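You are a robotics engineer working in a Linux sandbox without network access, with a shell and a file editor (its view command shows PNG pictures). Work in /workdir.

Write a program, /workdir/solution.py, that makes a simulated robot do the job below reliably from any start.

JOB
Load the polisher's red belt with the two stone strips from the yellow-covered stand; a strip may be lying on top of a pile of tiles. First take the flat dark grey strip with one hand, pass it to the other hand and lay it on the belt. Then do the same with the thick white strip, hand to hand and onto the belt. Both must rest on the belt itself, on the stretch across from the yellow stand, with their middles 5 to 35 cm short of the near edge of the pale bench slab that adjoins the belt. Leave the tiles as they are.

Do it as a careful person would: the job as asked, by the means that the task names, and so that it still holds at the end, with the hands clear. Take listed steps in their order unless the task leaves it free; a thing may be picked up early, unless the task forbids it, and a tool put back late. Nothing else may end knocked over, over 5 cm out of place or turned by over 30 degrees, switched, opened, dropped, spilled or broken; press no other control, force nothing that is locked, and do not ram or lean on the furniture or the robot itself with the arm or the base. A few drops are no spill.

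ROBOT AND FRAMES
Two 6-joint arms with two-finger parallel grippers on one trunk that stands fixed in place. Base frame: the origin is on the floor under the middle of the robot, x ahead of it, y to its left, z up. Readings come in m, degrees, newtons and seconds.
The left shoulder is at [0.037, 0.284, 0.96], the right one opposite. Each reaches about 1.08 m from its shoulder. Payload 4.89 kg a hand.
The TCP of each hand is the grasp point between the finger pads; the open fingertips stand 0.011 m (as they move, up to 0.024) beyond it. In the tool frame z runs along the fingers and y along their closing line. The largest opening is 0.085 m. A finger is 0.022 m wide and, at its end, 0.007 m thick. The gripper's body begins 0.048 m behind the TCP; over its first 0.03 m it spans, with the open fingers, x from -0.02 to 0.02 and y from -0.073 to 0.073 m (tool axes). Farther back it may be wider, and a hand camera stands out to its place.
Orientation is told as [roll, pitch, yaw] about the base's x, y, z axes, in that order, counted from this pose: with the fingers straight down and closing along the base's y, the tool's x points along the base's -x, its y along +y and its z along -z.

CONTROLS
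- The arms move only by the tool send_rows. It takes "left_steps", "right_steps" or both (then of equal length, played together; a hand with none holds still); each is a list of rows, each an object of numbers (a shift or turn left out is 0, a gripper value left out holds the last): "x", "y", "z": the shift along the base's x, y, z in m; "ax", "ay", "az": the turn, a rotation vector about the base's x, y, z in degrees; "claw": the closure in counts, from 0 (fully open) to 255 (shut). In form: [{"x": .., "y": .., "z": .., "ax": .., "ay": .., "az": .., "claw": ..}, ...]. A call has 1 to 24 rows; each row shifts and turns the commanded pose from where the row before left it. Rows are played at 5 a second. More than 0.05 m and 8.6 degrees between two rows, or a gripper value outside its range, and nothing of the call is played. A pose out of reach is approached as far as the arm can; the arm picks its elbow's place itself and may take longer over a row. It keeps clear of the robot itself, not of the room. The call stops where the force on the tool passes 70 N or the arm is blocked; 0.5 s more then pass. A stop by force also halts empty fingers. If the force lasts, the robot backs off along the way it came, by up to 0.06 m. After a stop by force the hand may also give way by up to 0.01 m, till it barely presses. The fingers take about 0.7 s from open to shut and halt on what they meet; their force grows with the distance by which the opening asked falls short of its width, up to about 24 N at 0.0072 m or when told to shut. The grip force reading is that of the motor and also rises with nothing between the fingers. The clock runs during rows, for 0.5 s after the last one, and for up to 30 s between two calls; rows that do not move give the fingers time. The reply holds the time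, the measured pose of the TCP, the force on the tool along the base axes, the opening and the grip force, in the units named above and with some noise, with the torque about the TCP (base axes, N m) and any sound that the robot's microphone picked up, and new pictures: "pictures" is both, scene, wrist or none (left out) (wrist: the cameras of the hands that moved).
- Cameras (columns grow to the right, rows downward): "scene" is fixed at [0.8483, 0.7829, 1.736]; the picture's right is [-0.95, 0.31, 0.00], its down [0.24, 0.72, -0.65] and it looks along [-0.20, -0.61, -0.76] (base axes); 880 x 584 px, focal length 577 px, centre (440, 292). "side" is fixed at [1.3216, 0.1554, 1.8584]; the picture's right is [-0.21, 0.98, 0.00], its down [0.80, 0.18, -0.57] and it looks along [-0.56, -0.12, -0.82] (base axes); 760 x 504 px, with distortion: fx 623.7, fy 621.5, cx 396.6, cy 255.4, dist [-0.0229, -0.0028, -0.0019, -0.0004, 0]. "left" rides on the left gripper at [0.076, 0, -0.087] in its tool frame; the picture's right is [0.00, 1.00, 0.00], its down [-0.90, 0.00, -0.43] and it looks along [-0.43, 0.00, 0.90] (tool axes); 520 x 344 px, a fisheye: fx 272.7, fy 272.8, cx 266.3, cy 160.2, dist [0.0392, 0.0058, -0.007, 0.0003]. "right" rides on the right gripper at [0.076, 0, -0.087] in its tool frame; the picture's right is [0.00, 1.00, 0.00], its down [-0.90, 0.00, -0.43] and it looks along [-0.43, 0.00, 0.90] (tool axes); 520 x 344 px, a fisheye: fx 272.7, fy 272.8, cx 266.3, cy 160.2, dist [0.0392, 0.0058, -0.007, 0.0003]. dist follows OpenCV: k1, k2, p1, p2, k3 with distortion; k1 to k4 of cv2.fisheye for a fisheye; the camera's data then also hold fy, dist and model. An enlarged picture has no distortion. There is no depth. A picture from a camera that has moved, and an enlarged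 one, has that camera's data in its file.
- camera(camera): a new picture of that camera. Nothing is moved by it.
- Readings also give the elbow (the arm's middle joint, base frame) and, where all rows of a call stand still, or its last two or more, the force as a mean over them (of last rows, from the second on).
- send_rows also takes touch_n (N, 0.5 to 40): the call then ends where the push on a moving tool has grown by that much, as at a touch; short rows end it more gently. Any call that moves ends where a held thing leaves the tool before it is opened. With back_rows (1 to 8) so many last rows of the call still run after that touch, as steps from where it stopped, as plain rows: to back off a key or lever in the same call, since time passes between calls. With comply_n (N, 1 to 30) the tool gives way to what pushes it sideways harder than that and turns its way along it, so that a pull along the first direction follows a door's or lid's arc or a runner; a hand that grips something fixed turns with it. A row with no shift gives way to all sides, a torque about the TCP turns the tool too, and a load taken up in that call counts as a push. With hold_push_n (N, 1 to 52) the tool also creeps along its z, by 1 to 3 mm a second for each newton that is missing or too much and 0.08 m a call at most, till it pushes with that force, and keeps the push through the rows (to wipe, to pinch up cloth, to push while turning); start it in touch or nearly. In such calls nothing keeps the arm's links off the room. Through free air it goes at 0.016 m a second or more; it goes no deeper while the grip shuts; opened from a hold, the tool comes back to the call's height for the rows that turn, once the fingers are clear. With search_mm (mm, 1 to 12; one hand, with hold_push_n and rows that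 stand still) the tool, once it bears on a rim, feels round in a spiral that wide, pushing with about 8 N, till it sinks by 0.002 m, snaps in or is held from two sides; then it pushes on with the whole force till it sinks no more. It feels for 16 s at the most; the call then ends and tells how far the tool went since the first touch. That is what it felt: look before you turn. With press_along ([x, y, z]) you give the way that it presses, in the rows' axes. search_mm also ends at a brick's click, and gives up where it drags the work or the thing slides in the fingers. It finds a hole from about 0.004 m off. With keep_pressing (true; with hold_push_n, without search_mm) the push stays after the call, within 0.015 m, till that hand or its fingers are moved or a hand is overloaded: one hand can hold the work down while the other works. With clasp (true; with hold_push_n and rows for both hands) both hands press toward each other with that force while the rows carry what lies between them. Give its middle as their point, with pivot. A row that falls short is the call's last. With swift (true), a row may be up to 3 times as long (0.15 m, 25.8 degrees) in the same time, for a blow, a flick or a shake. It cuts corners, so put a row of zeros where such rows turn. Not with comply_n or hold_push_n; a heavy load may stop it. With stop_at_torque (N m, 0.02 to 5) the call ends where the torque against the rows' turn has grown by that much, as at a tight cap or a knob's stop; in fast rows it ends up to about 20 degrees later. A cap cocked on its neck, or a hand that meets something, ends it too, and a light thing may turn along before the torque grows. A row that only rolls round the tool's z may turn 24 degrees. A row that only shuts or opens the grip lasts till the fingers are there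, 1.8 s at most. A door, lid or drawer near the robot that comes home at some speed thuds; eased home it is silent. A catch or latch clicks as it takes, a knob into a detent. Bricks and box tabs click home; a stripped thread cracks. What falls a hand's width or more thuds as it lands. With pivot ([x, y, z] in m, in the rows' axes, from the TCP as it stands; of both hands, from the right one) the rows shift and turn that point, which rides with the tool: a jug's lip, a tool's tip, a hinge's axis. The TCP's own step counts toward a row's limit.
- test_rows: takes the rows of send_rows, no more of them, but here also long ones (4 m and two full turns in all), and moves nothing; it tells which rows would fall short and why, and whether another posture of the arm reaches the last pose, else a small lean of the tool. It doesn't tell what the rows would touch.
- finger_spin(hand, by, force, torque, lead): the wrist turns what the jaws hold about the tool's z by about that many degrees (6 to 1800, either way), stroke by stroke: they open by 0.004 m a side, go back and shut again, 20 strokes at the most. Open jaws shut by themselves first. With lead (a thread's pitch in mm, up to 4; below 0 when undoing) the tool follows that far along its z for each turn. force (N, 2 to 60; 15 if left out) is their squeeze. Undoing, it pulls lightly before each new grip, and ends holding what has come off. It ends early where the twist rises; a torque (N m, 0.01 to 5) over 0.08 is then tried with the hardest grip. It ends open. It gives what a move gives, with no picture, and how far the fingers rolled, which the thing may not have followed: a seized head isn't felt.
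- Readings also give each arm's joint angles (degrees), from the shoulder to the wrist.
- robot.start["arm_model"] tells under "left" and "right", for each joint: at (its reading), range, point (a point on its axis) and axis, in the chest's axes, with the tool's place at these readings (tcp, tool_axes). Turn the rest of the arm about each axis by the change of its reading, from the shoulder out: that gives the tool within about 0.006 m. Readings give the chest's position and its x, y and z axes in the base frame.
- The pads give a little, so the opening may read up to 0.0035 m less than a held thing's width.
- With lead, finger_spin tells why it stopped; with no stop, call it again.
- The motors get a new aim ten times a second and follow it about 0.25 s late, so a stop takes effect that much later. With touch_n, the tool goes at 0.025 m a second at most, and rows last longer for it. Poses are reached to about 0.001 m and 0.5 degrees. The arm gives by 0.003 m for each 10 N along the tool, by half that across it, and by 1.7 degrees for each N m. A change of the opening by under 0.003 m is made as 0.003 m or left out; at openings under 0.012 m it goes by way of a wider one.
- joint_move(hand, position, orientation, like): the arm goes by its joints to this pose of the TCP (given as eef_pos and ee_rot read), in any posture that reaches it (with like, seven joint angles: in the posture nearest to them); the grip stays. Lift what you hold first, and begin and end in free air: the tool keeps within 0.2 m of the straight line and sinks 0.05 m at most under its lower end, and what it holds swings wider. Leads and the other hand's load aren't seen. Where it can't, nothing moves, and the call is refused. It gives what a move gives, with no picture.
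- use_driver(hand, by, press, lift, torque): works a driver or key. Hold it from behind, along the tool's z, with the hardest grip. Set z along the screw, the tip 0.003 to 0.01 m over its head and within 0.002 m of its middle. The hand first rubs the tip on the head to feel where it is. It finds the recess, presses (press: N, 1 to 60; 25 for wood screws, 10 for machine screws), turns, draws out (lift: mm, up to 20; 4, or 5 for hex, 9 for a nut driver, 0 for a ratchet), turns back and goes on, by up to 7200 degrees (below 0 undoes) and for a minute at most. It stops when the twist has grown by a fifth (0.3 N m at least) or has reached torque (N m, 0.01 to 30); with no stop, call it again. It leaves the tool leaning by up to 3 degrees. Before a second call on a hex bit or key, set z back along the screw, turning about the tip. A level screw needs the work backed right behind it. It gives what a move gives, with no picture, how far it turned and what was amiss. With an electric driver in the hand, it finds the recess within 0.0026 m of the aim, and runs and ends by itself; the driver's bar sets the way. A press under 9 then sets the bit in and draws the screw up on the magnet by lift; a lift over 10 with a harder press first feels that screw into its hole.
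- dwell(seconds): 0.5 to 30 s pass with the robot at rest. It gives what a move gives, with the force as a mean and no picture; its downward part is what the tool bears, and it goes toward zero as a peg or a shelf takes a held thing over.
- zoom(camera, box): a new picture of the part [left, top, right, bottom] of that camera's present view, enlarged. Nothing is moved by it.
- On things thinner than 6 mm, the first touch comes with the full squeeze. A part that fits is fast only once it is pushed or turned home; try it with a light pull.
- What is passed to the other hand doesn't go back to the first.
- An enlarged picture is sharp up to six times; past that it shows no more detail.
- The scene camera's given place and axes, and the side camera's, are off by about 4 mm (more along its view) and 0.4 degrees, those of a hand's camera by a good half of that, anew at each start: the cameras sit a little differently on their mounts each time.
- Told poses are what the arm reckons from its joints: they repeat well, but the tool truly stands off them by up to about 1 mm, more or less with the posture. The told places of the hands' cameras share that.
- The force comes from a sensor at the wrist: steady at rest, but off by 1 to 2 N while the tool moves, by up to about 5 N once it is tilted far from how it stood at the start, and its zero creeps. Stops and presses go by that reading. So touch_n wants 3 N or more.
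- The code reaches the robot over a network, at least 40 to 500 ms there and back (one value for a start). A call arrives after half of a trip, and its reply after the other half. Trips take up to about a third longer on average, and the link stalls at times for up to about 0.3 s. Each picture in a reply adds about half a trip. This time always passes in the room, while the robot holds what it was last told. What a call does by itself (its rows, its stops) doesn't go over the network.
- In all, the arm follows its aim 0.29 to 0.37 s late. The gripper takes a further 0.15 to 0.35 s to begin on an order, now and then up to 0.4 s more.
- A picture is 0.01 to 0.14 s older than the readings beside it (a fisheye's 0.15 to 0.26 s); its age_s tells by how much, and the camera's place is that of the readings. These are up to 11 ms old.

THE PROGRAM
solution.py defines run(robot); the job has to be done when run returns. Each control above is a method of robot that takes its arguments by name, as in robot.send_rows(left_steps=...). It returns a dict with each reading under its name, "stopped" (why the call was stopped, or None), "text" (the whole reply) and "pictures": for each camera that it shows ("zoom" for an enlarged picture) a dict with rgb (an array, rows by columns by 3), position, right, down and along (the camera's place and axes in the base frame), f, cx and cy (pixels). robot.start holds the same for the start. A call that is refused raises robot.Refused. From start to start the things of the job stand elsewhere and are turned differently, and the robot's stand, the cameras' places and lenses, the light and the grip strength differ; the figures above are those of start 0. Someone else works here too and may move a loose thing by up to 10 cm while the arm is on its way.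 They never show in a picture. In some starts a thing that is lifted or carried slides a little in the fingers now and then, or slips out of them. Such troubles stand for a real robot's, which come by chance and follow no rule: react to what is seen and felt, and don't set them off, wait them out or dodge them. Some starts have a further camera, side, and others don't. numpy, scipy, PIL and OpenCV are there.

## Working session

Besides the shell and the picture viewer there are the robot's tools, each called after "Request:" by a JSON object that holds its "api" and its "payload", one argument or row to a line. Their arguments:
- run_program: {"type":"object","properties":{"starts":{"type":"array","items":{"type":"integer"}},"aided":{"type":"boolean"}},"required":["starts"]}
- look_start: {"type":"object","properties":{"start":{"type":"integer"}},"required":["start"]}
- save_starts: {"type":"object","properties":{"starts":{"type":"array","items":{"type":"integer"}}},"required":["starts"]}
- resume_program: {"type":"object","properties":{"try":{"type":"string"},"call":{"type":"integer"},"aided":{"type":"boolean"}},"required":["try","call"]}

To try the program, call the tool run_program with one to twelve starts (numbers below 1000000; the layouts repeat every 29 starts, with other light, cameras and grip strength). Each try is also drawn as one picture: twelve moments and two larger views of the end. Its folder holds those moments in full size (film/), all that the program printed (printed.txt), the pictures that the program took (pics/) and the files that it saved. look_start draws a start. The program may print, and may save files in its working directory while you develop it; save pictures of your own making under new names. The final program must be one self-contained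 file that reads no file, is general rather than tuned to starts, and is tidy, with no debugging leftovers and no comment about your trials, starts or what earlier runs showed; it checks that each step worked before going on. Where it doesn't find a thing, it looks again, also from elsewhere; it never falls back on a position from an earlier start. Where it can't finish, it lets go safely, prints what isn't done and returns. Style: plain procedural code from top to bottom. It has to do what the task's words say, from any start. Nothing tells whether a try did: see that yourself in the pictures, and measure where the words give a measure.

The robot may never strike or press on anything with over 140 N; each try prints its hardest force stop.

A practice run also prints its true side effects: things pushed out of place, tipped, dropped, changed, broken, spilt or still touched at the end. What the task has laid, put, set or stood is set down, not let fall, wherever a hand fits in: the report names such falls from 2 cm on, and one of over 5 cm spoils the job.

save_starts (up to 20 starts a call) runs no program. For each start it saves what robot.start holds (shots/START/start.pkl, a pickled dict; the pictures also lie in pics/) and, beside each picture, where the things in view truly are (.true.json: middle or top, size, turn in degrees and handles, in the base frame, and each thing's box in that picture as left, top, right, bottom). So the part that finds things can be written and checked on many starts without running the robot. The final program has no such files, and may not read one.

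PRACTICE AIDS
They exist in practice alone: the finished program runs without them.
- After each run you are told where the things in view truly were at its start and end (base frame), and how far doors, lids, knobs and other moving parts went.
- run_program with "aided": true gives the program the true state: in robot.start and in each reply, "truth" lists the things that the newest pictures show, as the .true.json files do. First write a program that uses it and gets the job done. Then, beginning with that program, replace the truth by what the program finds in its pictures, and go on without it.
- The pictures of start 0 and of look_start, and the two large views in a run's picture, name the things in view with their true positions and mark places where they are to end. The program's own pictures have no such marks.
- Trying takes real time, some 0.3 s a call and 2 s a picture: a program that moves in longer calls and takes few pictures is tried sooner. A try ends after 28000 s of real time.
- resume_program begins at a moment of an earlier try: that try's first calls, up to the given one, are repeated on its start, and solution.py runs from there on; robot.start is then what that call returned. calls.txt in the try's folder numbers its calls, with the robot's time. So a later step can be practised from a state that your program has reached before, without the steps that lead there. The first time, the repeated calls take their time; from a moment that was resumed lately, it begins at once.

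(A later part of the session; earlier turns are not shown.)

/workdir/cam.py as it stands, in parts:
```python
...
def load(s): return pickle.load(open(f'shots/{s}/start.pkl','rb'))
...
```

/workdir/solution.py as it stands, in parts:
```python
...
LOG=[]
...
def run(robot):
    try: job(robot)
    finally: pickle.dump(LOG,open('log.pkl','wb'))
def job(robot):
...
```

Request:
{"api": "run_program", "payload": {
  "starts": [1,2,3,5,6,13],
  "aided": true
}}

```text
start 1: the program ran to its end; ended at 134 s after 65 calls; force stops 0; side effects: none; picture: runs/006_start1/film.png
truly, at the start (base frame, m): broken stone strip middle [0.684, 0.414, 0.806], turned -99.0 degrees; start of the belt top [0.8, -0.406, 0.83], turned -90.0 degrees; stone strip middle [0.869, 0.415, 0.984], turned 0.0 degrees
truly, at the end (base frame, m): broken stone strip middle [0.809, -0.431, 0.836], turned 0.0 degrees; start of the belt top [0.8, -0.406, 0.83], turned -90.0 degrees; stone strip middle [0.81, -0.385, 0.845], turned 180.0 degrees
truly, parts that move: far guide roller turns from 0 (shut) to 360 (open) degrees: 0 at the start, 0 to 0 on the way, 0 at the end; near guide roller turns from 0 (shut) to 360 (open) degrees: 0 at the start, 0 to 0 on the way, 0 at the end
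pped in row 12 (left hand): the force on the tool changed by as much as was asked; the commanded pose now lies on the row's line, as far along as the tool got
touch err 5.309796152974666e-05
gripped    t=  88.7 stone  c=[0.869, 0.414, 0.984] yaw=0.0 tilt=0 rel=[-25.  -0.  22.] open=0.026 ff=32.0 F=[-0.7, 0.1, 0.5] M=[0.06, -0.09, 0.04]  []
lift       t=  90.3 stone  c=[0.869, 0.415, 1.013] yaw=1.0 tilt=1 rel=[-24.  -0.  22.] open=0.026 ff=31.9 F=[-1.3, 0.0, -5.4] M=[0.0, -0.03, -0.02]  []
lift2      t=  91.7 stone  c=[0.838, 0.414, 1.067] yaw=0.0 tilt=0 rel=[-25.  -1.  22.] open=0.026 ff=32.2 F=[-0.4, -0.3, -5.1] M=[0.04, 0.1, 0.01]  []
carry      t=  97.5 stone  c=[0.685, 0.185, 1.067] yaw=-45.0 tilt=0 rel=[-25.  -1.  22.] open=0.026 ff=32.1 F=[0.1, 0.0, -5.0] M=[0.11, 0.1, -0.01]  []
ho         t= 100.0 stone  c=[0.521, 0.0, 1.067] yaw=-90.0 tilt=1 rel=[-25.   0.  21.] open=0.026 ff=31.2 F=[0.8, -0.1, -4.5] M=[0.2, 0.06, -0.04]  []
ho2        t= 103.5 stone  c=[0.521, 0.0, 1.067] yaw=-90.0 tilt=1 rel=[-25.   0.  21.] open=0.026 ff=31.4 F=[0.0, -0.7, -5.2] M=[0.22, -0.02, 0.0]  []
both       t= 110.0 stone  c=[0.521, 0.0, 1.067] yaw=-90.0 tilt=0 rel=[-26.   0.  19.] open=0.026 ff=31.8 F=[-1.7, 0.2, 0.0] M=[-0.07, -0.02, -0.05]  []
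letgo      t= 112.6 stone  c=[0.521, 0.0, 1.067] yaw=-90.0 tilt=0 rel=[-26.   0.  18.] open=0.026 ff=31.6 F=[0.0, 0.0, -0.1] M=[-0.13, 0.01, 0.02]  []
taken      t= 114.2 stone  c=[0.521, 0.0, 1.065] yaw=-90.0 tilt=1 rel=[-25.   0.  19.] open=0.026 ff=31.8 F=[0.2, -0.1, -0.4] M=[-0.1, 0.03, 0.02]  []
over       t= 119.2 stone  c=[0.81, -0.383, 0.968] yaw=-180.0 tilt=1 rel=[-25.   0.  20.] open=0.026 ff=32.6 F=[-0.7, -1.0, -0.3] M=[0.15, 0.06, 0.02]  []
over2      t= 122.1 stone  c=[0.81, -0.384, 0.865] yaw=180.0 tilt=1 rel=[-25.   0.  20.] open=0.026 ff=32.1 F=[-0.3, -0.5, -0.7] M=[0.1, 0.09, 0.01]  []
STOP stopped in row 11 (right hand): the force on the tool changed by as much as was asked; the commanded pose now lies on the row's line, as far along as the tool got
down       t= 125.1 stone  c=[0.81, -0.385, 0.845] yaw=180.0 tilt=0 rel=[-25.  -0.  19.] open=0.026 ff=31.9 F=[0.1, -0.7, -0.1] M=[0.17, 0.03, 0.04] stopped in row 11 (right hand): the force on the tool changed by as much as was asked; the commanded pose now lies on the row's line, as far along as the tool got []
laid       t= 129.9 stone  c=[0.81, -0.385, 0.845] yaw=180.0 tilt=0 rel=[  5.  -0. 113.] open=0.0384 ff=0.0 F=[-0.4, -1.2, -0.5] M=[0.19, -0.06, 0.02]  []

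start 2: the program ran to its end; ended at 129 s after 65 calls; force stops 0; side effects: none; picture: runs/006_start2/film.png
truly, at the start (base frame, m): broken stone strip middle [0.727, 0.395, 0.806], turned 65.0 degrees; start of the belt top [0.85, -0.406, 0.83], turned -90.0 degrees; stone strip middle [0.919, 0.415, 0.984], turned 0.0 degrees
truly, at the end (base frame, m): broken stone strip middle [0.86, -0.432, 0.836], turned -180.0 degrees; start of the belt top [0.85, -0.406, 0.83], turned -90.0 degrees; stone strip middle [0.862, -0.385, 0.845], turned 180.0 degrees
truly, parts that move: far guide roller turns from 0 (shut) to 360 (open) degrees: 0 at the start, 0 to 0 on the way, 0 at the end; near guide roller turns from 0 (shut) to 360 (open) degrees: 0 at the start, 0 to 0 on the way, 0 at the end
ow 12 (left hand): the force on the tool changed by as much as was asked; the commanded pose now lies on the row's line, as far along as the tool got
touch err -0.0003469020384702093
gripped    t=  83.8 stone  c=[0.919, 0.415, 0.984] yaw=0.0 tilt=0 rel=[-24.   0.  21.] open=0.026 ff=22.7 F=[-0.1, -0.4, -0.4] M=[0.02, -0.07, 0.0]  []
lift       t=  85.4 stone  c=[0.919, 0.415, 1.013] yaw=0.0 tilt=1 rel=[-24.   0.  21.] open=0.026 ff=22.8 F=[0.0, -0.5, -5.3] M=[0.06, 0.09, 0.03]  []
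lift2      t=  86.9 stone  c=[0.888, 0.414, 1.067] yaw=0.0 tilt=0 rel=[-24.  -0.  21.] open=0.026 ff=22.8 F=[-0.5, 0.1, -5.1] M=[-0.02, 0.05, 0.0]  []
carry      t=  92.8 stone  c=[0.71, 0.187, 1.068] yaw=-45.0 tilt=0 rel=[-24.   0.  21.] open=0.026 ff=22.6 F=[-0.2, 0.0, -5.1] M=[0.05, 0.06, 0.03]  []
ho         t=  95.6 stone  c=[0.52, 0.001, 1.068] yaw=-90.0 tilt=0 rel=[-24.   0.  21.] open=0.026 ff=22.7 F=[-0.3, 0.5, -5.3] M=[0.03, -0.02, 0.01]  []
ho2        t=  99.1 stone  c=[0.52, 0.001, 1.067] yaw=-90.0 tilt=0 rel=[-24.  -0.  22.] open=0.026 ff=22.8 F=[-0.4, -0.1, -4.8] M=[0.14, -0.09, 0.02]  []
both       t= 105.8 stone  c=[0.52, 0.001, 1.067] yaw=-90.0 tilt=0 rel=[-26.  -0.  20.] open=0.026 ff=22.4 F=[2.0, 0.1, 0.3] M=[0.08, 0.05, 0.08]  []
letgo      t= 108.2 stone  c=[0.52, 0.001, 1.067] yaw=-90.0 tilt=0 rel=[-27.   0.  18.] open=0.026 ff=22.6 F=[1.6, -0.7, 0.7] M=[-0.04, 0.2, 0.12]  []
taken      t= 109.6 stone  c=[0.52, 0.001, 1.065] yaw=-90.0 tilt=0 rel=[-26.   0.  19.] open=0.026 ff=22.7 F=[1.8, -0.3, 0.5] M=[-0.08, 0.23, 0.13]  []
over       t= 114.9 stone  c=[0.861, -0.384, 0.968] yaw=180.0 tilt=0 rel=[-27.  -1.  20.] open=0.026 ff=22.1 F=[-1.4, 1.0, 0.0] M=[-0.13, -0.04, -0.03]  []
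over2      t= 117.0 stone  c=[0.861, -0.385, 0.867] yaw=180.0 tilt=0 rel=[-26.  -1.  19.] open=0.026 ff=22.7 F=[-1.6, 0.3, 0.6] M=[-0.03, -0.04, 0.01]  []
STOP stopped in row 12 (right hand): the force on the tool changed by as much as was asked; the commanded pose now lies on the row's line, as far along as the tool got
down       t= 120.0 stone  c=[0.862, -0.385, 0.846] yaw=180.0 tilt=0 rel=[-27.  -1.  19.] open=0.026 ff=23.2 F=[-1.0, 0.7, 1.0] M=[-0.05, 0.01, 0.02] stopped in row 12 (right hand): the force on the tool changed by as much as was asked; the commanded pose now lies on the row's line, as far along as the tool got []
laid       t= 125.3 stone  c=[0.862, -0.385, 0.845] yaw=180.0 tilt=0 rel=[  4.  -1. 114.] open=0.0377 ff=0.1 F=[-1.1, 1.2, 0.0] M=[-0.17, -0.17, -0.07]  []

start 3: the program ran to its end; ended at 122 s after 65 calls; force stops 0; side effects: none; picture: runs/006_start3/film.png
truly, at the start (base frame, m): broken stone strip middle [0.755, 0.375, 0.806], turned 50.0 degrees; start of the belt top [0.85, -0.406, 0.83], turned -90.0 degrees; stone strip middle [0.919, 0.415, 0.984], turned 0.0 degrees
truly, at the end (base frame, m): broken stone strip middle [0.86, -0.431, 0.836], turned 180.0 degrees; start of the belt top [0.85, -0.406, 0.83], turned -90.0 degrees; stone strip middle [0.86, -0.384, 0.845], turned -180.0 degrees
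truly, parts that move: far guide roller turns from 0 (shut) to 360 (open) degrees: 0 at the start, 0 to 0 on the way, 0 at the end; near guide roller turns from 0 (shut) to 360 (open) degrees: 0 at the start, 0 to 0 on the way, 0 at the end
 stopped in row 12 (left hand): the force on the tool changed by as much as was asked; the commanded pose now lies on the row's line, as far along as the tool got
touch err -0.0008469020384702652
gripped    t=  78.9 stone  c=[0.918, 0.412, 0.984] yaw=2.0 tilt=0 rel=[-25.   0.  21.] open=0.026 ff=39.7 F=[-0.1, 0.2, 0.5] M=[-0.05, -0.02, -0.02]  []
lift       t=  80.6 stone  c=[0.918, 0.413, 1.013] yaw=2.0 tilt=1 rel=[-25.   1.  21.] open=0.026 ff=39.9 F=[-0.3, -0.3, -5.1] M=[0.05, 0.13, 0.01]  []
lift2      t=  82.0 stone  c=[0.887, 0.411, 1.067] yaw=2.0 tilt=0 rel=[-25.   0.  21.] open=0.026 ff=40.1 F=[0.2, 0.7, -4.1] M=[-0.11, 0.23, -0.02]  []
carry      t=  87.7 stone  c=[0.71, 0.185, 1.068] yaw=-44.0 tilt=0 rel=[-25.   0.  21.] open=0.026 ff=40.0 F=[0.4, 1.3, -5.0] M=[-0.06, 0.17, -0.05]  []
ho         t=  90.2 stone  c=[0.52, -0.001, 1.068] yaw=-90.0 tilt=1 rel=[-25.   0.  21.] open=0.026 ff=39.8 F=[0.1, 0.8, -4.7] M=[0.07, 0.02, 0.01]  []
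ho2        t=  93.3 stone  c=[0.52, 0.0, 1.068] yaw=-90.0 tilt=1 rel=[-25.   0.  21.] open=0.026 ff=39.6 F=[-0.2, 0.5, -4.8] M=[0.07, -0.01, 0.03]  []
both       t=  99.8 stone  c=[0.52, 0.0, 1.068] yaw=-90.0 tilt=0 rel=[-26.   0.  19.] open=0.026 ff=39.6 F=[0.0, 0.5, 0.1] M=[-0.25, 0.13, 0.01]  []
letgo      t= 102.2 stone  c=[0.52, 0.0, 1.068] yaw=-90.0 tilt=0 rel=[-26.   1.  18.] open=0.026 ff=40.0 F=[0.5, 0.0, 0.4] M=[-0.18, 0.05, 0.03]  []
taken      t= 103.6 stone  c=[0.52, 0.0, 1.066] yaw=-90.0 tilt=0 rel=[-26.   1.  19.] open=0.026 ff=40.4 F=[0.3, 0.1, 0.4] M=[-0.18, 0.02, 0.0]  []
over       t= 108.0 stone  c=[0.86, -0.384, 0.965] yaw=180.0 tilt=1 rel=[-25.   0.  19.] open=0.026 ff=39.1 F=[-0.7, -0.3, -0.6] M=[0.03, 0.03, -0.01]  []
over2      t= 110.7 stone  c=[0.86, -0.384, 0.867] yaw=180.0 tilt=1 rel=[-25.  -0.  20.] open=0.026 ff=39.6 F=[0.1, -0.6, 0.0] M=[0.09, 0.14, 0.03]  []
STOP stopped in row 11 (right hand): the force on the tool changed by as much as was asked; the commanded pose now lies on the row's line, as far along as the tool got
down       t= 113.5 stone  c=[0.86, -0.384, 0.847] yaw=180.0 tilt=1 rel=[-26.  -0.  19.] open=0.026 ff=39.6 F=[-0.6, -0.4, -0.2] M=[0.09, 0.14, 0.03] stopped in row 11 (right hand): the force on the tool changed by as much as was asked; the commanded pose now lies on the row's line, as far along as the tool got []
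laid       t= 118.3 stone  c=[0.86, -0.384, 0.845] yaw=-180.0 tilt=0 rel=[  5.   0. 114.] open=0.0384 ff=0.0 F=[0.2, -0.4, -1.1] M=[0.03, -0.04, 0.0]  []

start 5: the program ran to its end; ended at 122 s after 65 calls; force stops 0; side effects: none; picture: runs/006_start5/film.png
truly, at the start (base frame, m): broken stone strip middle [0.671, 0.383, 0.806], turned -92.0 degrees; start of the belt top [0.8, -0.406, 0.83], turned -90.0 degrees; stone strip middle [0.869, 0.415, 0.984], turned 0.0 degrees
truly, at the end (base frame, m): broken stone strip middle [0.81, -0.431, 0.836], turned 0.0 degrees; start of the belt top [0.8, -0.406, 0.83], turned -90.0 degrees; stone strip middle [0.809, -0.385, 0.845], turned -180.0 degrees
truly, parts that move: far guide roller turns from 0 (shut) to 360 (open) degrees: 0 at the start, 0 to 0 on the way, 0 at the end; near guide roller turns from 0 (shut) to 360 (open) degrees: 0 at the start, 0 to 0 on the way, 0 at the end
w 13 (left hand): the force on the tool changed by as much as was asked; the commanded pose now lies on the row's line, as far along as the tool got
touch err -0.0006469020384702873
gripped    t=  79.8 stone  c=[0.869, 0.414, 0.984] yaw=0.0 tilt=0 rel=[-24.  -1.  21.] open=0.026 ff=35.6 F=[0.8, 1.7, 0.3] M=[-0.14, 0.1, -0.04]  []
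lift       t=  81.3 stone  c=[0.869, 0.414, 1.013] yaw=0.0 tilt=0 rel=[-24.  -1.  21.] open=0.026 ff=35.8 F=[1.0, 0.9, -5.3] M=[-0.13, 0.27, -0.05]  []
lift2      t=  82.6 stone  c=[0.838, 0.415, 1.067] yaw=0.0 tilt=0 rel=[-24.  -1.  21.] open=0.026 ff=35.8 F=[1.1, 1.4, -5.3] M=[-0.16, 0.27, -0.09]  []
carry      t=  88.3 stone  c=[0.684, 0.186, 1.069] yaw=-45.0 tilt=0 rel=[-24.  -0.  21.] open=0.026 ff=36.2 F=[0.1, 1.9, -5.2] M=[-0.15, 0.1, -0.07]  []
ho         t=  90.6 stone  c=[0.52, 0.0, 1.067] yaw=-90.0 tilt=0 rel=[-24.  -0.  21.] open=0.026 ff=36.2 F=[-1.0, 1.5, -4.8] M=[-0.04, -0.15, 0.03]  []
ho2        t=  94.1 stone  c=[0.521, 0.0, 1.067] yaw=-90.0 tilt=0 rel=[-24.   0.  21.] open=0.026 ff=35.5 F=[-0.7, 1.2, -5.0] M=[-0.04, -0.11, 0.04]  []
both       t= 100.3 stone  c=[0.521, 0.0, 1.067] yaw=-90.0 tilt=0 rel=[-25.  -1.  19.] open=0.026 ff=35.6 F=[-1.0, -0.3, 0.2] M=[-0.03, 0.23, 0.01]  []
letgo      t= 102.7 stone  c=[0.521, 0.0, 1.067] yaw=-90.0 tilt=0 rel=[-25.  -0.  17.] open=0.026 ff=36.1 F=[-0.1, -0.3, -0.1] M=[-0.09, -0.02, 0.01]  []
taken      t= 104.0 stone  c=[0.521, 0.0, 1.065] yaw=-90.0 tilt=0 rel=[-24.  -0.  19.] open=0.026 ff=35.8 F=[0.3, -0.5, -0.2] M=[-0.06, 0.02, 0.03]  []
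over       t= 108.9 stone  c=[0.809, -0.384, 0.967] yaw=-180.0 tilt=1 rel=[-24.   0.  20.] open=0.026 ff=35.4 F=[-0.3, 0.2, -1.1] M=[-0.03, 0.04, 0.0]  []
over2      t= 110.8 stone  c=[0.809, -0.384, 0.865] yaw=-180.0 tilt=0 rel=[-24.   1.  19.] open=0.026 ff=36.4 F=[0.1, -0.4, 0.1] M=[0.05, 0.17, 0.02]  []
STOP stopped in row 12 (right hand): the force on the tool changed by as much as was asked; the commanded pose now lies on the row's line, as far along as the tool got
down       t= 113.8 stone  c=[0.81, -0.385, 0.845] yaw=-180.0 tilt=0 rel=[-25.   0.  20.] open=0.026 ff=35.5 F=[1.2, 0.1, 0.1] M=[-0.01, 0.16, 0.03] stopped in row 12 (right hand): the force on the tool changed by as much as was asked; the commanded pose now lies on the row's line, as far along as the tool got []
laid       t= 118.5 stone  c=[0.809, -0.385, 0.845] yaw=-180.0 tilt=0 rel=[  6.  -0. 113.] open=0.0384 ff=0.1 F=[0.0, -0.1, -1.0] M=[0.02, -0.08, 0.01]  []

start 6: the program ran to its end; ended at 143 s after 65 calls; force stops 0; side effects: none; picture: runs/006_start6/film.png
truly, at the start (base frame, m): broken stone strip middle [0.688, 0.448, 0.806], turned 87.0 degrees; start of the belt top [0.8, -0.406, 0.83], turned -90.0 degrees; stone strip middle [0.869, 0.415, 0.984], turned 0.0 degrees
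truly, at the end (base frame, m): broken stone strip middle [0.811, -0.431, 0.836], turned 180.0 degrees; start of the belt top [0.8, -0.406, 0.83], turned -90.0 degrees; stone strip middle [0.81, -0.384, 0.845], turned 180.0 degrees
truly, parts that move: far guide roller turns from 0 (shut) to 360 (open) degrees: 0 at the start, 0 to 0 on the way, 0 at the end; near guide roller turns from 0 (shut) to 360 (open) degrees: 0 at the start, 0 to 0 on the way, 0 at the end
13 (left hand): the force on the tool changed by as much as was asked; the commanded pose now lies on the row's line, as far along as the tool got
touch err -0.0003469020384702093
gripped    t=  94.3 stone  c=[0.869, 0.414, 0.984] yaw=0.0 tilt=0 rel=[-25.  -1.  22.] open=0.0261 ff=37.1 F=[0.2, 0.1, 2.4] M=[0.05, 0.0, 0.03]  []
lift       t=  96.3 stone  c=[0.869, 0.414, 1.013] yaw=0.0 tilt=0 rel=[-25.  -1.  21.] open=0.0261 ff=36.9 F=[0.0, -0.3, -5.2] M=[0.03, 0.15, -0.01]  []
lift2      t=  98.0 stone  c=[0.837, 0.415, 1.067] yaw=0.0 tilt=0 rel=[-24.  -1.  22.] open=0.0261 ff=36.6 F=[0.2, -0.6, -5.0] M=[0.07, 0.2, 0.01]  []
carry      t= 104.4 stone  c=[0.685, 0.185, 1.066] yaw=-45.0 tilt=2 rel=[-25.  -1.  23.] open=0.0261 ff=36.3 F=[0.3, -0.2, -5.0] M=[0.12, 0.22, -0.03]  []
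ho         t= 107.2 stone  c=[0.52, 0.0, 1.064] yaw=-90.0 tilt=2 rel=[-24.  -0.  24.] open=0.0261 ff=37.2 F=[0.8, -0.1, -5.0] M=[0.17, 0.13, -0.05]  []
ho2        t= 111.5 stone  c=[0.52, 0.0, 1.065] yaw=-90.0 tilt=2 rel=[-25.  -1.  23.] open=0.0261 ff=37.1 F=[0.5, 0.4, -5.1] M=[0.11, 0.07, -0.04]  []
both       t= 118.6 stone  c=[0.52, 0.0, 1.065] yaw=-90.0 tilt=2 rel=[-25.   0.  19.] open=0.0261 ff=36.5 F=[-1.6, -1.6, -0.4] M=[0.33, -0.04, 0.09]  []
letgo      t= 121.6 stone  c=[0.52, 0.0, 1.065] yaw=-90.0 tilt=2 rel=[-26.   1.  18.] open=0.0261 ff=36.8 F=[0.5, -0.8, -1.1] M=[0.02, 0.06, 0.02]  []
taken      t= 123.3 stone  c=[0.521, 0.0, 1.063] yaw=-90.0 tilt=2 rel=[-25.  -0.  20.] open=0.0261 ff=36.7 F=[0.5, -0.8, -1.3] M=[0.03, 0.05, 0.02]  []
over       t= 128.7 stone  c=[0.81, -0.384, 0.962] yaw=180.0 tilt=3 rel=[-23.   0.  24.] open=0.0261 ff=36.5 F=[-1.1, 0.3, -1.0] M=[-0.07, -0.05, -0.03]  []
over2      t= 131.0 stone  c=[0.811, -0.384, 0.86] yaw=180.0 tilt=3 rel=[-24.   0.  25.] open=0.0261 ff=36.7 F=[-1.3, 0.1, -1.4] M=[-0.04, -0.09, -0.01]  []
STOP stopped in row 10 (right hand): the force on the tool changed by as much as was asked; the commanded pose now lies on the row's line, as far along as the tool got
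down       t= 133.9 stone  c=[0.81, -0.384, 0.845] yaw=180.0 tilt=0 rel=[-24.   0.  23.] open=0.0261 ff=36.9 F=[-0.1, -0.1, 0.4] M=[0.01, 0.0, 0.01] stopped in row 10 (right hand): the force on the tool changed by as much as was asked; the commanded pose now lies on the row's line, as far along as the tool got []
laid       t= 139.1 stone  c=[0.81, -0.384, 0.845] yaw=180.0 tilt=0 rel=[  7.  -0. 116.] open=0.0383 ff=0.0 F=[-1.3, -0.2, -1.8] M=[0.02, -0.27, -0.02]  []

start 13: the program ran to its end; ended at 143 s after 65 calls; force stops 0; side effects: none; picture: runs/006_start13/film.png
truly, at the start (base frame, m): broken stone strip middle [0.711, 0.472, 0.806], turned -93.0 degrees; start of the belt top [0.8, -0.406, 0.83], turned -90.0 degrees; stone strip middle [0.869, 0.415, 0.984], turned 0.0 degrees; raw tile middle [0.868, 0.422, 0.964], turned -85.0 degrees; raw tile middle [0.877, 0.42, 0.954], turned -87.0 degrees; raw tile middle [0.873, 0.422, 0.944], turned -88.0 degrees; raw tile middle [0.871, 0.424, 0.934], turned -87.0 degrees
truly, at the end (base frame, m): broken stone strip middle [0.81, -0.431, 0.836], turned 0.0 degrees; start of the belt top [0.8, -0.406, 0.83], turned -90.0 degrees; stone strip middle [0.81, -0.385, 0.845], turned -180.0 degrees
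truly, parts that move: far guide roller turns from 0 (shut) to 360 (open) degrees: 0 at the start, 0 to 0 on the way, 0 at the end; near guide roller turns from 0 (shut) to 360 (open) degrees: 0 at the start, 0 to 0 on the way, 0 at the end
t hand): the force on the tool changed by as much as was asked; the commanded pose now lies on the row's line, as far along as the tool got
touch err -0.0008469020384702652
gripped    t=  94.5 stone  c=[0.869, 0.426, 0.984] yaw=-10.0 tilt=0 rel=[-24.  -1.  20.] open=0.026 ff=42.8 F=[-0.8, 0.8, 0.8] M=[-0.07, -0.07, -0.01]  []
lift       t=  96.6 stone  c=[0.87, 0.427, 1.013] yaw=-10.0 tilt=1 rel=[-24.   0.  21.] open=0.026 ff=43.2 F=[-0.7, 0.6, -4.2] M=[-0.04, 0.08, -0.07]  []
lift2      t=  98.3 stone  c=[0.838, 0.432, 1.067] yaw=-10.0 tilt=0 rel=[-23.  -0.  21.] open=0.026 ff=42.7 F=[-0.5, 0.4, -4.0] M=[-0.01, 0.14, -0.07]  []
carry      t= 104.5 stone  c=[0.684, 0.196, 1.067] yaw=-50.0 tilt=1 rel=[-24.  -0.  21.] open=0.026 ff=42.5 F=[-0.1, 0.6, -4.7] M=[0.03, 0.1, -0.02]  []
ho         t= 107.2 stone  c=[0.519, 0.001, 1.068] yaw=-90.0 tilt=0 rel=[-23.  -0.  21.] open=0.026 ff=43.1 F=[0.5, 0.0, -5.4] M=[0.13, 0.09, -0.05]  []
ho2        t= 111.4 stone  c=[0.519, 0.001, 1.069] yaw=-90.0 tilt=0 rel=[-24.  -0.  20.] open=0.026 ff=43.1 F=[0.4, -0.2, -5.5] M=[0.15, 0.07, -0.02]  []
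both       t= 118.2 stone  c=[0.519, 0.001, 1.068] yaw=-90.0 tilt=0 rel=[-26.   0.  20.] open=0.026 ff=43.1 F=[1.7, 0.7, 0.4] M=[-0.17, -0.13, -0.13]  []
letgo      t= 121.2 stone  c=[0.519, 0.001, 1.068] yaw=-90.0 tilt=0 rel=[-26.  -0.  19.] open=0.026 ff=42.7 F=[1.0, 0.0, 0.0] M=[-0.15, 0.13, 0.02]  []
taken      t= 122.7 stone  c=[0.519, 0.001, 1.067] yaw=-90.0 tilt=0 rel=[-25.  -0.  20.] open=0.026 ff=42.5 F=[0.6, 0.2, 0.1] M=[-0.17, 0.06, 0.01]  []
over       t= 128.2 stone  c=[0.81, -0.384, 0.966] yaw=180.0 tilt=0 rel=[-26.  -0.  19.] open=0.026 ff=42.5 F=[-0.3, -0.3, 0.2] M=[0.05, 0.1, 0.0]  []
over2      t= 130.5 stone  c=[0.81, -0.384, 0.866] yaw=180.0 tilt=0 rel=[-25.   0.  20.] open=0.026 ff=42.5 F=[-0.3, -0.2, -0.4] M=[0.08, 0.08, 0.02]  []
STOP stopped in row 11 (right hand): the force on the tool changed by as much as was asked; the commanded pose now lies on the row's line, as far along as the tool got
down       t= 133.6 stone  c=[0.81, -0.385, 0.845] yaw=-180.0 tilt=0 rel=[-25.  -0.  19.] open=0.026 ff=42.9 F=[-0.3, 0.0, 0.2] M=[0.04, -0.43, 0.01] stopped in row 11 (right hand): the force on the tool changed by as much as was asked; the commanded pose now lies on the row's line, as far along as the tool got []
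laid       t= 139.0 stone  c=[0.81, -0.385, 0.845] yaw=-180.0 tilt=0 rel=[  5.  -1. 113.] open=0.0384 ff=0.0 F=[-0.1, -0.1, -0.2] M=[0.06, -0.03, 0.01]  []
```

```bash
cd /workdir; grep -hE "TEXT|LOST|MOVED" runs/006_*/printed.txt | sort | uniq -c; for s in 6 13; do grep -v STOP runs/006_start$s/printed.txt | cut -c1-190 | head -22; done; python3 -c "
import pickle
L=pickle.load(open('runs/006_start2/log.pkl','rb'))
for e in L:
    r=e['read']
    if e['tag'] in('ho_left','both','taken','over','over2','down','laid','check'): print(e['tag'],r['left_ft_force'],r['left_moment'],r['right_ft_force'],r['right_moment'])
print(r.keys())
"
```

```text
plan       t=   8.8 broken c=[0.688, 0.448, 0.806] yaw=87.0 tilt=0 rel=[112.   7. 313.] open=0.0851 ff=0.0 F=[0.0, 0.7, 0.3] M=[-0.11, 0.0, 0.0]  []
high       t=  13.0 broken c=[0.688, 0.448, 0.806] yaw=87.0 tilt=0 rel=[ 41.   1. 318.] open=0.0452 ff=0.0 F=[0.0, -0.5, -0.2] M=[0.09, 0.0, 0.01]  []
hover      t=  15.1 broken c=[0.688, 0.448, 0.806] yaw=87.0 tilt=0 rel=[-23.  -0. 127.] open=0.0452 ff=0.1 F=[0.0, -0.7, 0.9] M=[0.07, -0.02, 0.03]  []
low        t=  16.6 broken c=[0.688, 0.448, 0.806] yaw=87.0 tilt=0 rel=[-16.   0.  49.] open=0.0452 ff=0.1 F=[0.4, -0.3, 0.7] M=[0.01, 0.03, 0.03]  []
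touch err 0.00045309796152981363
gripped    t=  23.1 broken c=[0.688, 0.448, 0.806] yaw=87.0 tilt=0 rel=[-21.   0.  31.] open=0.0201 ff=36.6 F=[-0.4, -0.3, 0.1] M=[0.04, -0.06, -0.02]  []
lift       t=  25.3 broken c=[0.688, 0.448, 0.836] yaw=87.0 tilt=0 rel=[-21.   0.  30.] open=0.0201 ff=37.3 F=[-0.3, -0.5, -1.5] M=[0.05, -0.03, -0.01]  []
lift2      t=  28.0 broken c=[0.686, 0.417, 1.057] yaw=87.0 tilt=0 rel=[-22.   0.  31.] open=0.0201 ff=36.5 F=[-0.6, -0.5, -1.8] M=[0.04, -0.09, -0.02]  []
carry      t=  35.6 broken c=[0.632, 0.192, 1.056] yaw=-2.0 tilt=2 rel=[-21.  -1.  32.] open=0.0201 ff=36.6 F=[-0.2, 0.0, -0.7] M=[0.0, 0.08, 0.0]  []
ho         t=  39.8 broken c=[0.52, 0.0, 1.053] yaw=-90.0 tilt=4 rel=[-20.  -0.  35.] open=0.0201 ff=36.7 F=[0.5, 0.5, -1.2] M=[-0.03, 0.09, -0.05]  []
ho2        t=  44.0 broken c=[0.52, 0.0, 1.053] yaw=-90.0 tilt=4 rel=[-20.  -0.  35.] open=0.0201 ff=36.4 F=[0.3, -0.1, -1.2] M=[0.06, 0.06, -0.04]  []
both       t=  51.1 broken c=[0.52, 0.0, 1.053] yaw=-90.0 tilt=5 rel=[-24.  -0.  29.] open=0.0201 ff=36.5 F=[-1.7, -0.5, 0.4] M=[0.05, 0.12, -0.16]  []
letgo      t=  53.9 broken c=[0.52, 0.0, 1.053] yaw=-90.0 tilt=5 rel=[-24.   0.  28.] open=0.0201 ff=36.2 F=[-0.5, -0.8, -0.6] M=[0.12, -0.09, -0.03]  []
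taken      t=  55.5 broken c=[0.52, 0.0, 1.052] yaw=-90.0 tilt=4 rel=[-23.  -0.  29.] open=0.0201 ff=37.0 F=[-0.3, -1.1, -0.4] M=[0.15, -0.06, -0.01]  []
over       t=  60.4 broken c=[0.811, -0.431, 0.954] yaw=180.0 tilt=2 rel=[-22.   0.  30.] open=0.0201 ff=36.4 F=[-1.6, 0.2, -1.1] M=[-0.06, -0.23, -0.03]  []
over2      t=  62.5 broken c=[0.811, -0.431, 0.854] yaw=180.0 tilt=2 rel=[-23.  -1.  30.] open=0.0201 ff=37.3 F=[-1.5, 0.0, -0.5] M=[-0.02, -0.18, -0.02]  []
down       t=  65.3 broken c=[0.811, -0.431, 0.836] yaw=180.0 tilt=0 rel=[-22.  -1.  31.] open=0.0201 ff=36.0 F=[-1.3, -0.9, 0.3] M=[0.11, -0.03, 0.04] stopped in row 9 (right hand): the for
laid       t=  69.8 broken c=[0.811, -0.431, 0.836] yaw=180.0 tilt=0 rel=[  8.  -1. 127.] open=0.0323 ff=0.0 F=[-0.5, 0.0, -1.8] M=[-0.03, -0.18, -0.03]  []
plan       t=  81.5 stone  c=[0.869, 0.415, 0.984] yaw=0.0 tilt=0 rel=[-69. -24. 136.] open=0.0505 ff=0.1 F=[0.2, 0.0, 0.3] M=[-0.01, 0.04, 0.01]  []
high       t=  83.7 stone  c=[0.869, 0.415, 0.984] yaw=0.0 tilt=0 rel=[-15.  -2. 149.] open=0.0505 ff=0.1 F=[-0.5, 0.0, 0.1] M=[0.0, -0.04, 0.0]  []
hover      t=  85.1 stone  c=[0.869, 0.415, 0.984] yaw=0.0 tilt=0 rel=[-25.   1. 117.] open=0.0502 ff=0.0 F=[0.1, -0.2, 0.4] M=[0.02, 0.04, 0.0]  []
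low        t=  86.6 stone  c=[0.869, 0.415, 0.984] yaw=0.0 tilt=0 rel=[-13.   0.  58.] open=0.0505 ff=0.1 F=[-0.5, -0.1, 0.2] M=[0.0, -0.04, 0.0]  []
plan       t=   8.5 broken c=[0.711, 0.472, 0.806] yaw=-93.0 tilt=0 rel=[ 89.  33. 314.] open=0.0853 ff=0.0 F=[-0.1, -0.1, 0.3] M=[0.02, -0.01, -0.01]  []
high       t=  12.6 broken c=[0.711, 0.472, 0.806] yaw=-93.0 tilt=0 rel=[ 90.   2. 312.] open=0.0452 ff=0.0 F=[0.4, -0.9, 1.1] M=[0.06, 0.08, 0.04]  []
hover      t=  14.6 broken c=[0.711, 0.472, 0.806] yaw=-93.0 tilt=0 rel=[-17.   0. 132.] open=0.0452 ff=0.1 F=[0.5, -1.0, 1.2] M=[0.07, 0.09, 0.02]  []
low        t=  16.1 broken c=[0.711, 0.472, 0.806] yaw=-93.0 tilt=0 rel=[-5. -0. 51.] open=0.0452 ff=0.0 F=[0.2, -1.4, 0.9] M=[0.16, 0.03, 0.01]  []
touch err -0.00041954618136552657
gripped    t=  22.5 broken c=[0.712, 0.472, 0.806] yaw=-93.0 tilt=0 rel=[-15.  -1.  34.] open=0.02 ff=43.1 F=[0.1, -1.2, 0.8] M=[0.09, 0.0, -0.04]  []
lift       t=  24.6 broken c=[0.712, 0.472, 0.836] yaw=-93.0 tilt=0 rel=[-15.  -1.  34.] open=0.02 ff=42.9 F=[0.0, -0.7, -0.9] M=[0.06, -0.01, -0.02]  []
lift2      t=  27.3 broken c=[0.708, 0.422, 1.058] yaw=-93.0 tilt=0 rel=[-15.  -0.  34.] open=0.02 ff=42.6 F=[0.6, -0.8, -0.6] M=[0.08, 0.07, 0.03]  []
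carry      t=  34.7 broken c=[0.644, 0.194, 1.058] yaw=178.0 tilt=0 rel=[-16.   0.  35.] open=0.02 ff=42.9 F=[-1.4, 1.1, -0.1] M=[-0.12, -0.02, -0.09]  []
ho         t=  38.8 broken c=[0.52, -0.001, 1.058] yaw=90.0 tilt=0 rel=[-16.   0.  35.] open=0.02 ff=42.5 F=[0.0, -0.1, -2.5] M=[-0.04, 0.02, -0.04]  []
ho2        t=  43.0 broken c=[0.52, -0.001, 1.058] yaw=90.0 tilt=0 rel=[-15.  -0.  35.] open=0.02 ff=42.8 F=[0.3, 0.0, -2.7] M=[-0.09, 0.05, -0.04]  []
both       t=  49.9 broken c=[0.52, -0.002, 1.058] yaw=90.0 tilt=0 rel=[-21.   0.  27.] open=0.02 ff=42.6 F=[0.4, 0.1, 0.7] M=[0.01, 0.07, -0.08]  []
letgo      t=  52.7 broken c=[0.52, -0.002, 1.058] yaw=90.0 tilt=0 rel=[-22.  -0.  27.] open=0.02 ff=43.0 F=[0.7, -0.3, -0.2] M=[-0.01, 0.09, 0.0]  []
taken      t=  54.2 broken c=[0.52, -0.001, 1.057] yaw=90.0 tilt=0 rel=[-22.  -0.  28.] open=0.02 ff=42.7 F=[0.5, 0.4, -0.4] M=[-0.08, 0.05, -0.03]  []
over       t=  59.1 broken c=[0.809, -0.433, 0.957] yaw=0.0 tilt=0 rel=[-21.  -0.  27.] open=0.02 ff=42.3 F=[0.5, 0.3, -0.1] M=[-0.01, 0.1, -0.02]  []
over2      t=  61.2 broken c=[0.81, -0.431, 0.857] yaw=0.0 tilt=0 rel=[-22.  -0.  27.] open=0.02 ff=42.7 F=[-0.1, -0.5, 0.7] M=[0.08, 0.05, 0.04]  []
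down       t=  64.2 broken c=[0.81, -0.431, 0.837] yaw=0.0 tilt=0 rel=[-22.   0.  27.] open=0.02 ff=42.6 F=[1.0, -0.4, 0.8] M=[0.1, 0.13, 0.03] stopped in row 11 (right hand): the force on t
laid       t=  68.6 broken c=[0.81, -0.431, 0.836] yaw=0.0 tilt=0 rel=[  9.   0. 123.] open=0.0323 ff=0.0 F=[-0.3, -0.2, -0.6] M=[0.08, -0.07, 0.01]  []
plan       t=  81.2 stone  c=[0.87, 0.427, 0.984] yaw=-10.0 tilt=0 rel=[-71. -15. 136.] open=0.05 ff=0.1 F=[-0.1, -0.7, 0.3] M=[0.12, -0.04, -0.02]  []
high       t=  83.4 stone  c=[0.87, 0.427, 0.984] yaw=-10.0 tilt=0 rel=[-16.   0. 149.] open=0.05 ff=0.0 F=[-0.7, 0.5, 0.8] M=[-0.07, -0.04, -0.03]  []
hover      t=  85.5 stone  c=[0.87, 0.427, 0.984] yaw=-10.0 tilt=0 rel=[-26.   1. 117.] open=0.05 ff=0.0 F=[-0.7, 0.4, 0.9] M=[-0.04, -0.05, -0.02]  []
low        t=  87.0 stone  c=[0.87, 0.427, 0.984] yaw=-10.0 tilt=0 rel=[-13.   0.  58.] open=0.05 ff=0.0 F=[-0.9, 0.9, 1.4] M=[-0.12, -0.04, -0.04]  []
ho_left [-0.5, 0.2, -1.4] [-0.04, -0.06, 0.02] [1.4, -0.7, 0.3] [0.12, 0.16, 0.09]
both [2.2, 0.2, -1.3] [-0.13, -0.08, 0.11] [-1.3, -0.5, -0.1] [0.23, 0.13, 0.24]
taken [-0.8, 0.2, -0.5] [-0.07, -0.13, 0.03] [1.8, -0.4, -0.1] [0.08, 0.21, 0.13]
over [-0.7, 0.2, -0.2] [-0.08, -0.1, 0.04] [-0.7, 0.8, 0.2] [-0.13, -0.06, -0.03]
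over2 [-0.4, 0.2, -0.3] [-0.09, -0.07, 0.02] [-1.4, 1.0, -0.2] [-0.15, -0.18, -0.03]
down [-0.5, 0.2, -0.4] [-0.08, -0.08, 0.01] [-0.9, 0.5, 1.5] [-0.08, -0.09, 0.01]
laid [-0.7, 0.3, -0.2] [-0.09, -0.1, 0.01] [-1.4, 0.7, -0.2] [-0.1, -0.22, -0.04]
check [-0.4, 0.1, -0.3] [-0.07, -0.03, 0.02] [-0.1, 0.1, -0.5] [-0.02, -0.03, 0.01]
check [-0.4, 0.2, -0.3] [-0.09, -0.06, 0.0] [-0.2, 1.1, -0.1] [-0.19, -0.02, -0.02]
ho_left [-0.3, 0.5, -5.3] [0.03, -0.02, 0.01] [1.7, -0.4, 0.1] [0.1, 0.2, 0.11]
both [-0.7, 0.3, -4.0] [-0.04, 0.09, 0.06] [2.0, 0.1, 0.3] [0.08, 0.05, 0.08]
taken [-0.7, 0.1, -0.2] [-0.05, -0.09, 0.01] [1.8, -0.3, 0.5] [-0.08, 0.23, 0.13]
over [-0.5, -0.6, -0.3] [0.03, -0.06, 0.01] [-1.4, 1.0, 0.0] [-0.13, -0.04, -0.03]
over2 [-0.6, -0.8, -0.1] [0.04, -0.08, 0.0] [-1.6, 0.3, 0.6] [-0.03, -0.04, 0.01]
down [-0.6, -0.5, -0.2] [0.03, -0.06, 0.01] [-1.0, 0.7, 1.0] [-0.05, 0.01, 0.02]
laid [-0.7, -0.1, -0.1] [0.0, -0.09, 0.01] [-1.1, 1.2, 0.0] [-0.17, -0.17, -0.07]
check [-0.5, 0.0, 0.1] [-0.04, -0.07, 0.0] [-0.4, 0.2, -0.3] [-0.01, -0.06, 0.0]
check [-0.5, 0.0, 0.3] [-0.01, -0.07, 0.01] [-0.5, 0.5, -0.1] [-0.09, -0.07, 0.0]
dict_keys(['stopped', 't', 'left_eef_pos', 'left_ee_rot', 'left_ft_force', 'left_moment', 'left_opening', 'left_finger_force', 'left_joint angles', 'left_elbow', 'right_eef_pos', 'right_ee_rot', 'right_ft_force', 'right_moment', 'right_opening', 'right_finger_force', 'right_joint angles', 'right_elbow', "right joints allow a turn about the tool's z of", 'chest position', 'chest axes'])
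```

```bash
cd /workdir; python3 - <<'E'
s=open('solution.py').read()
s=s.replace("LOG=[]\n","LOG=[]\nimport builtins\nTXT=[]\ndef print(*a):\n    TXT.append(' '.join(map(str,a)))\n    if any(k in TXT[-1] for k in('LOST','MOVED','TEXT')): builtins.print(TXT[-1][:150])\n")
s=s.replace("finally: pickle.dump(LOG,open('log.pkl','wb'))","finally: pickle.dump(LOG,open('log.pkl','wb'));open('log.txt','w').write('\\n'.join(TXT))")
open('solution.py','w').write(s)
E
cp solution.py collect1.py; df -h /workdir | tail -1; du -sh runs/006_start1
```

```text
/dev/vda        252G  2.0G   80G   3% /
53M	runs/006_start1
```

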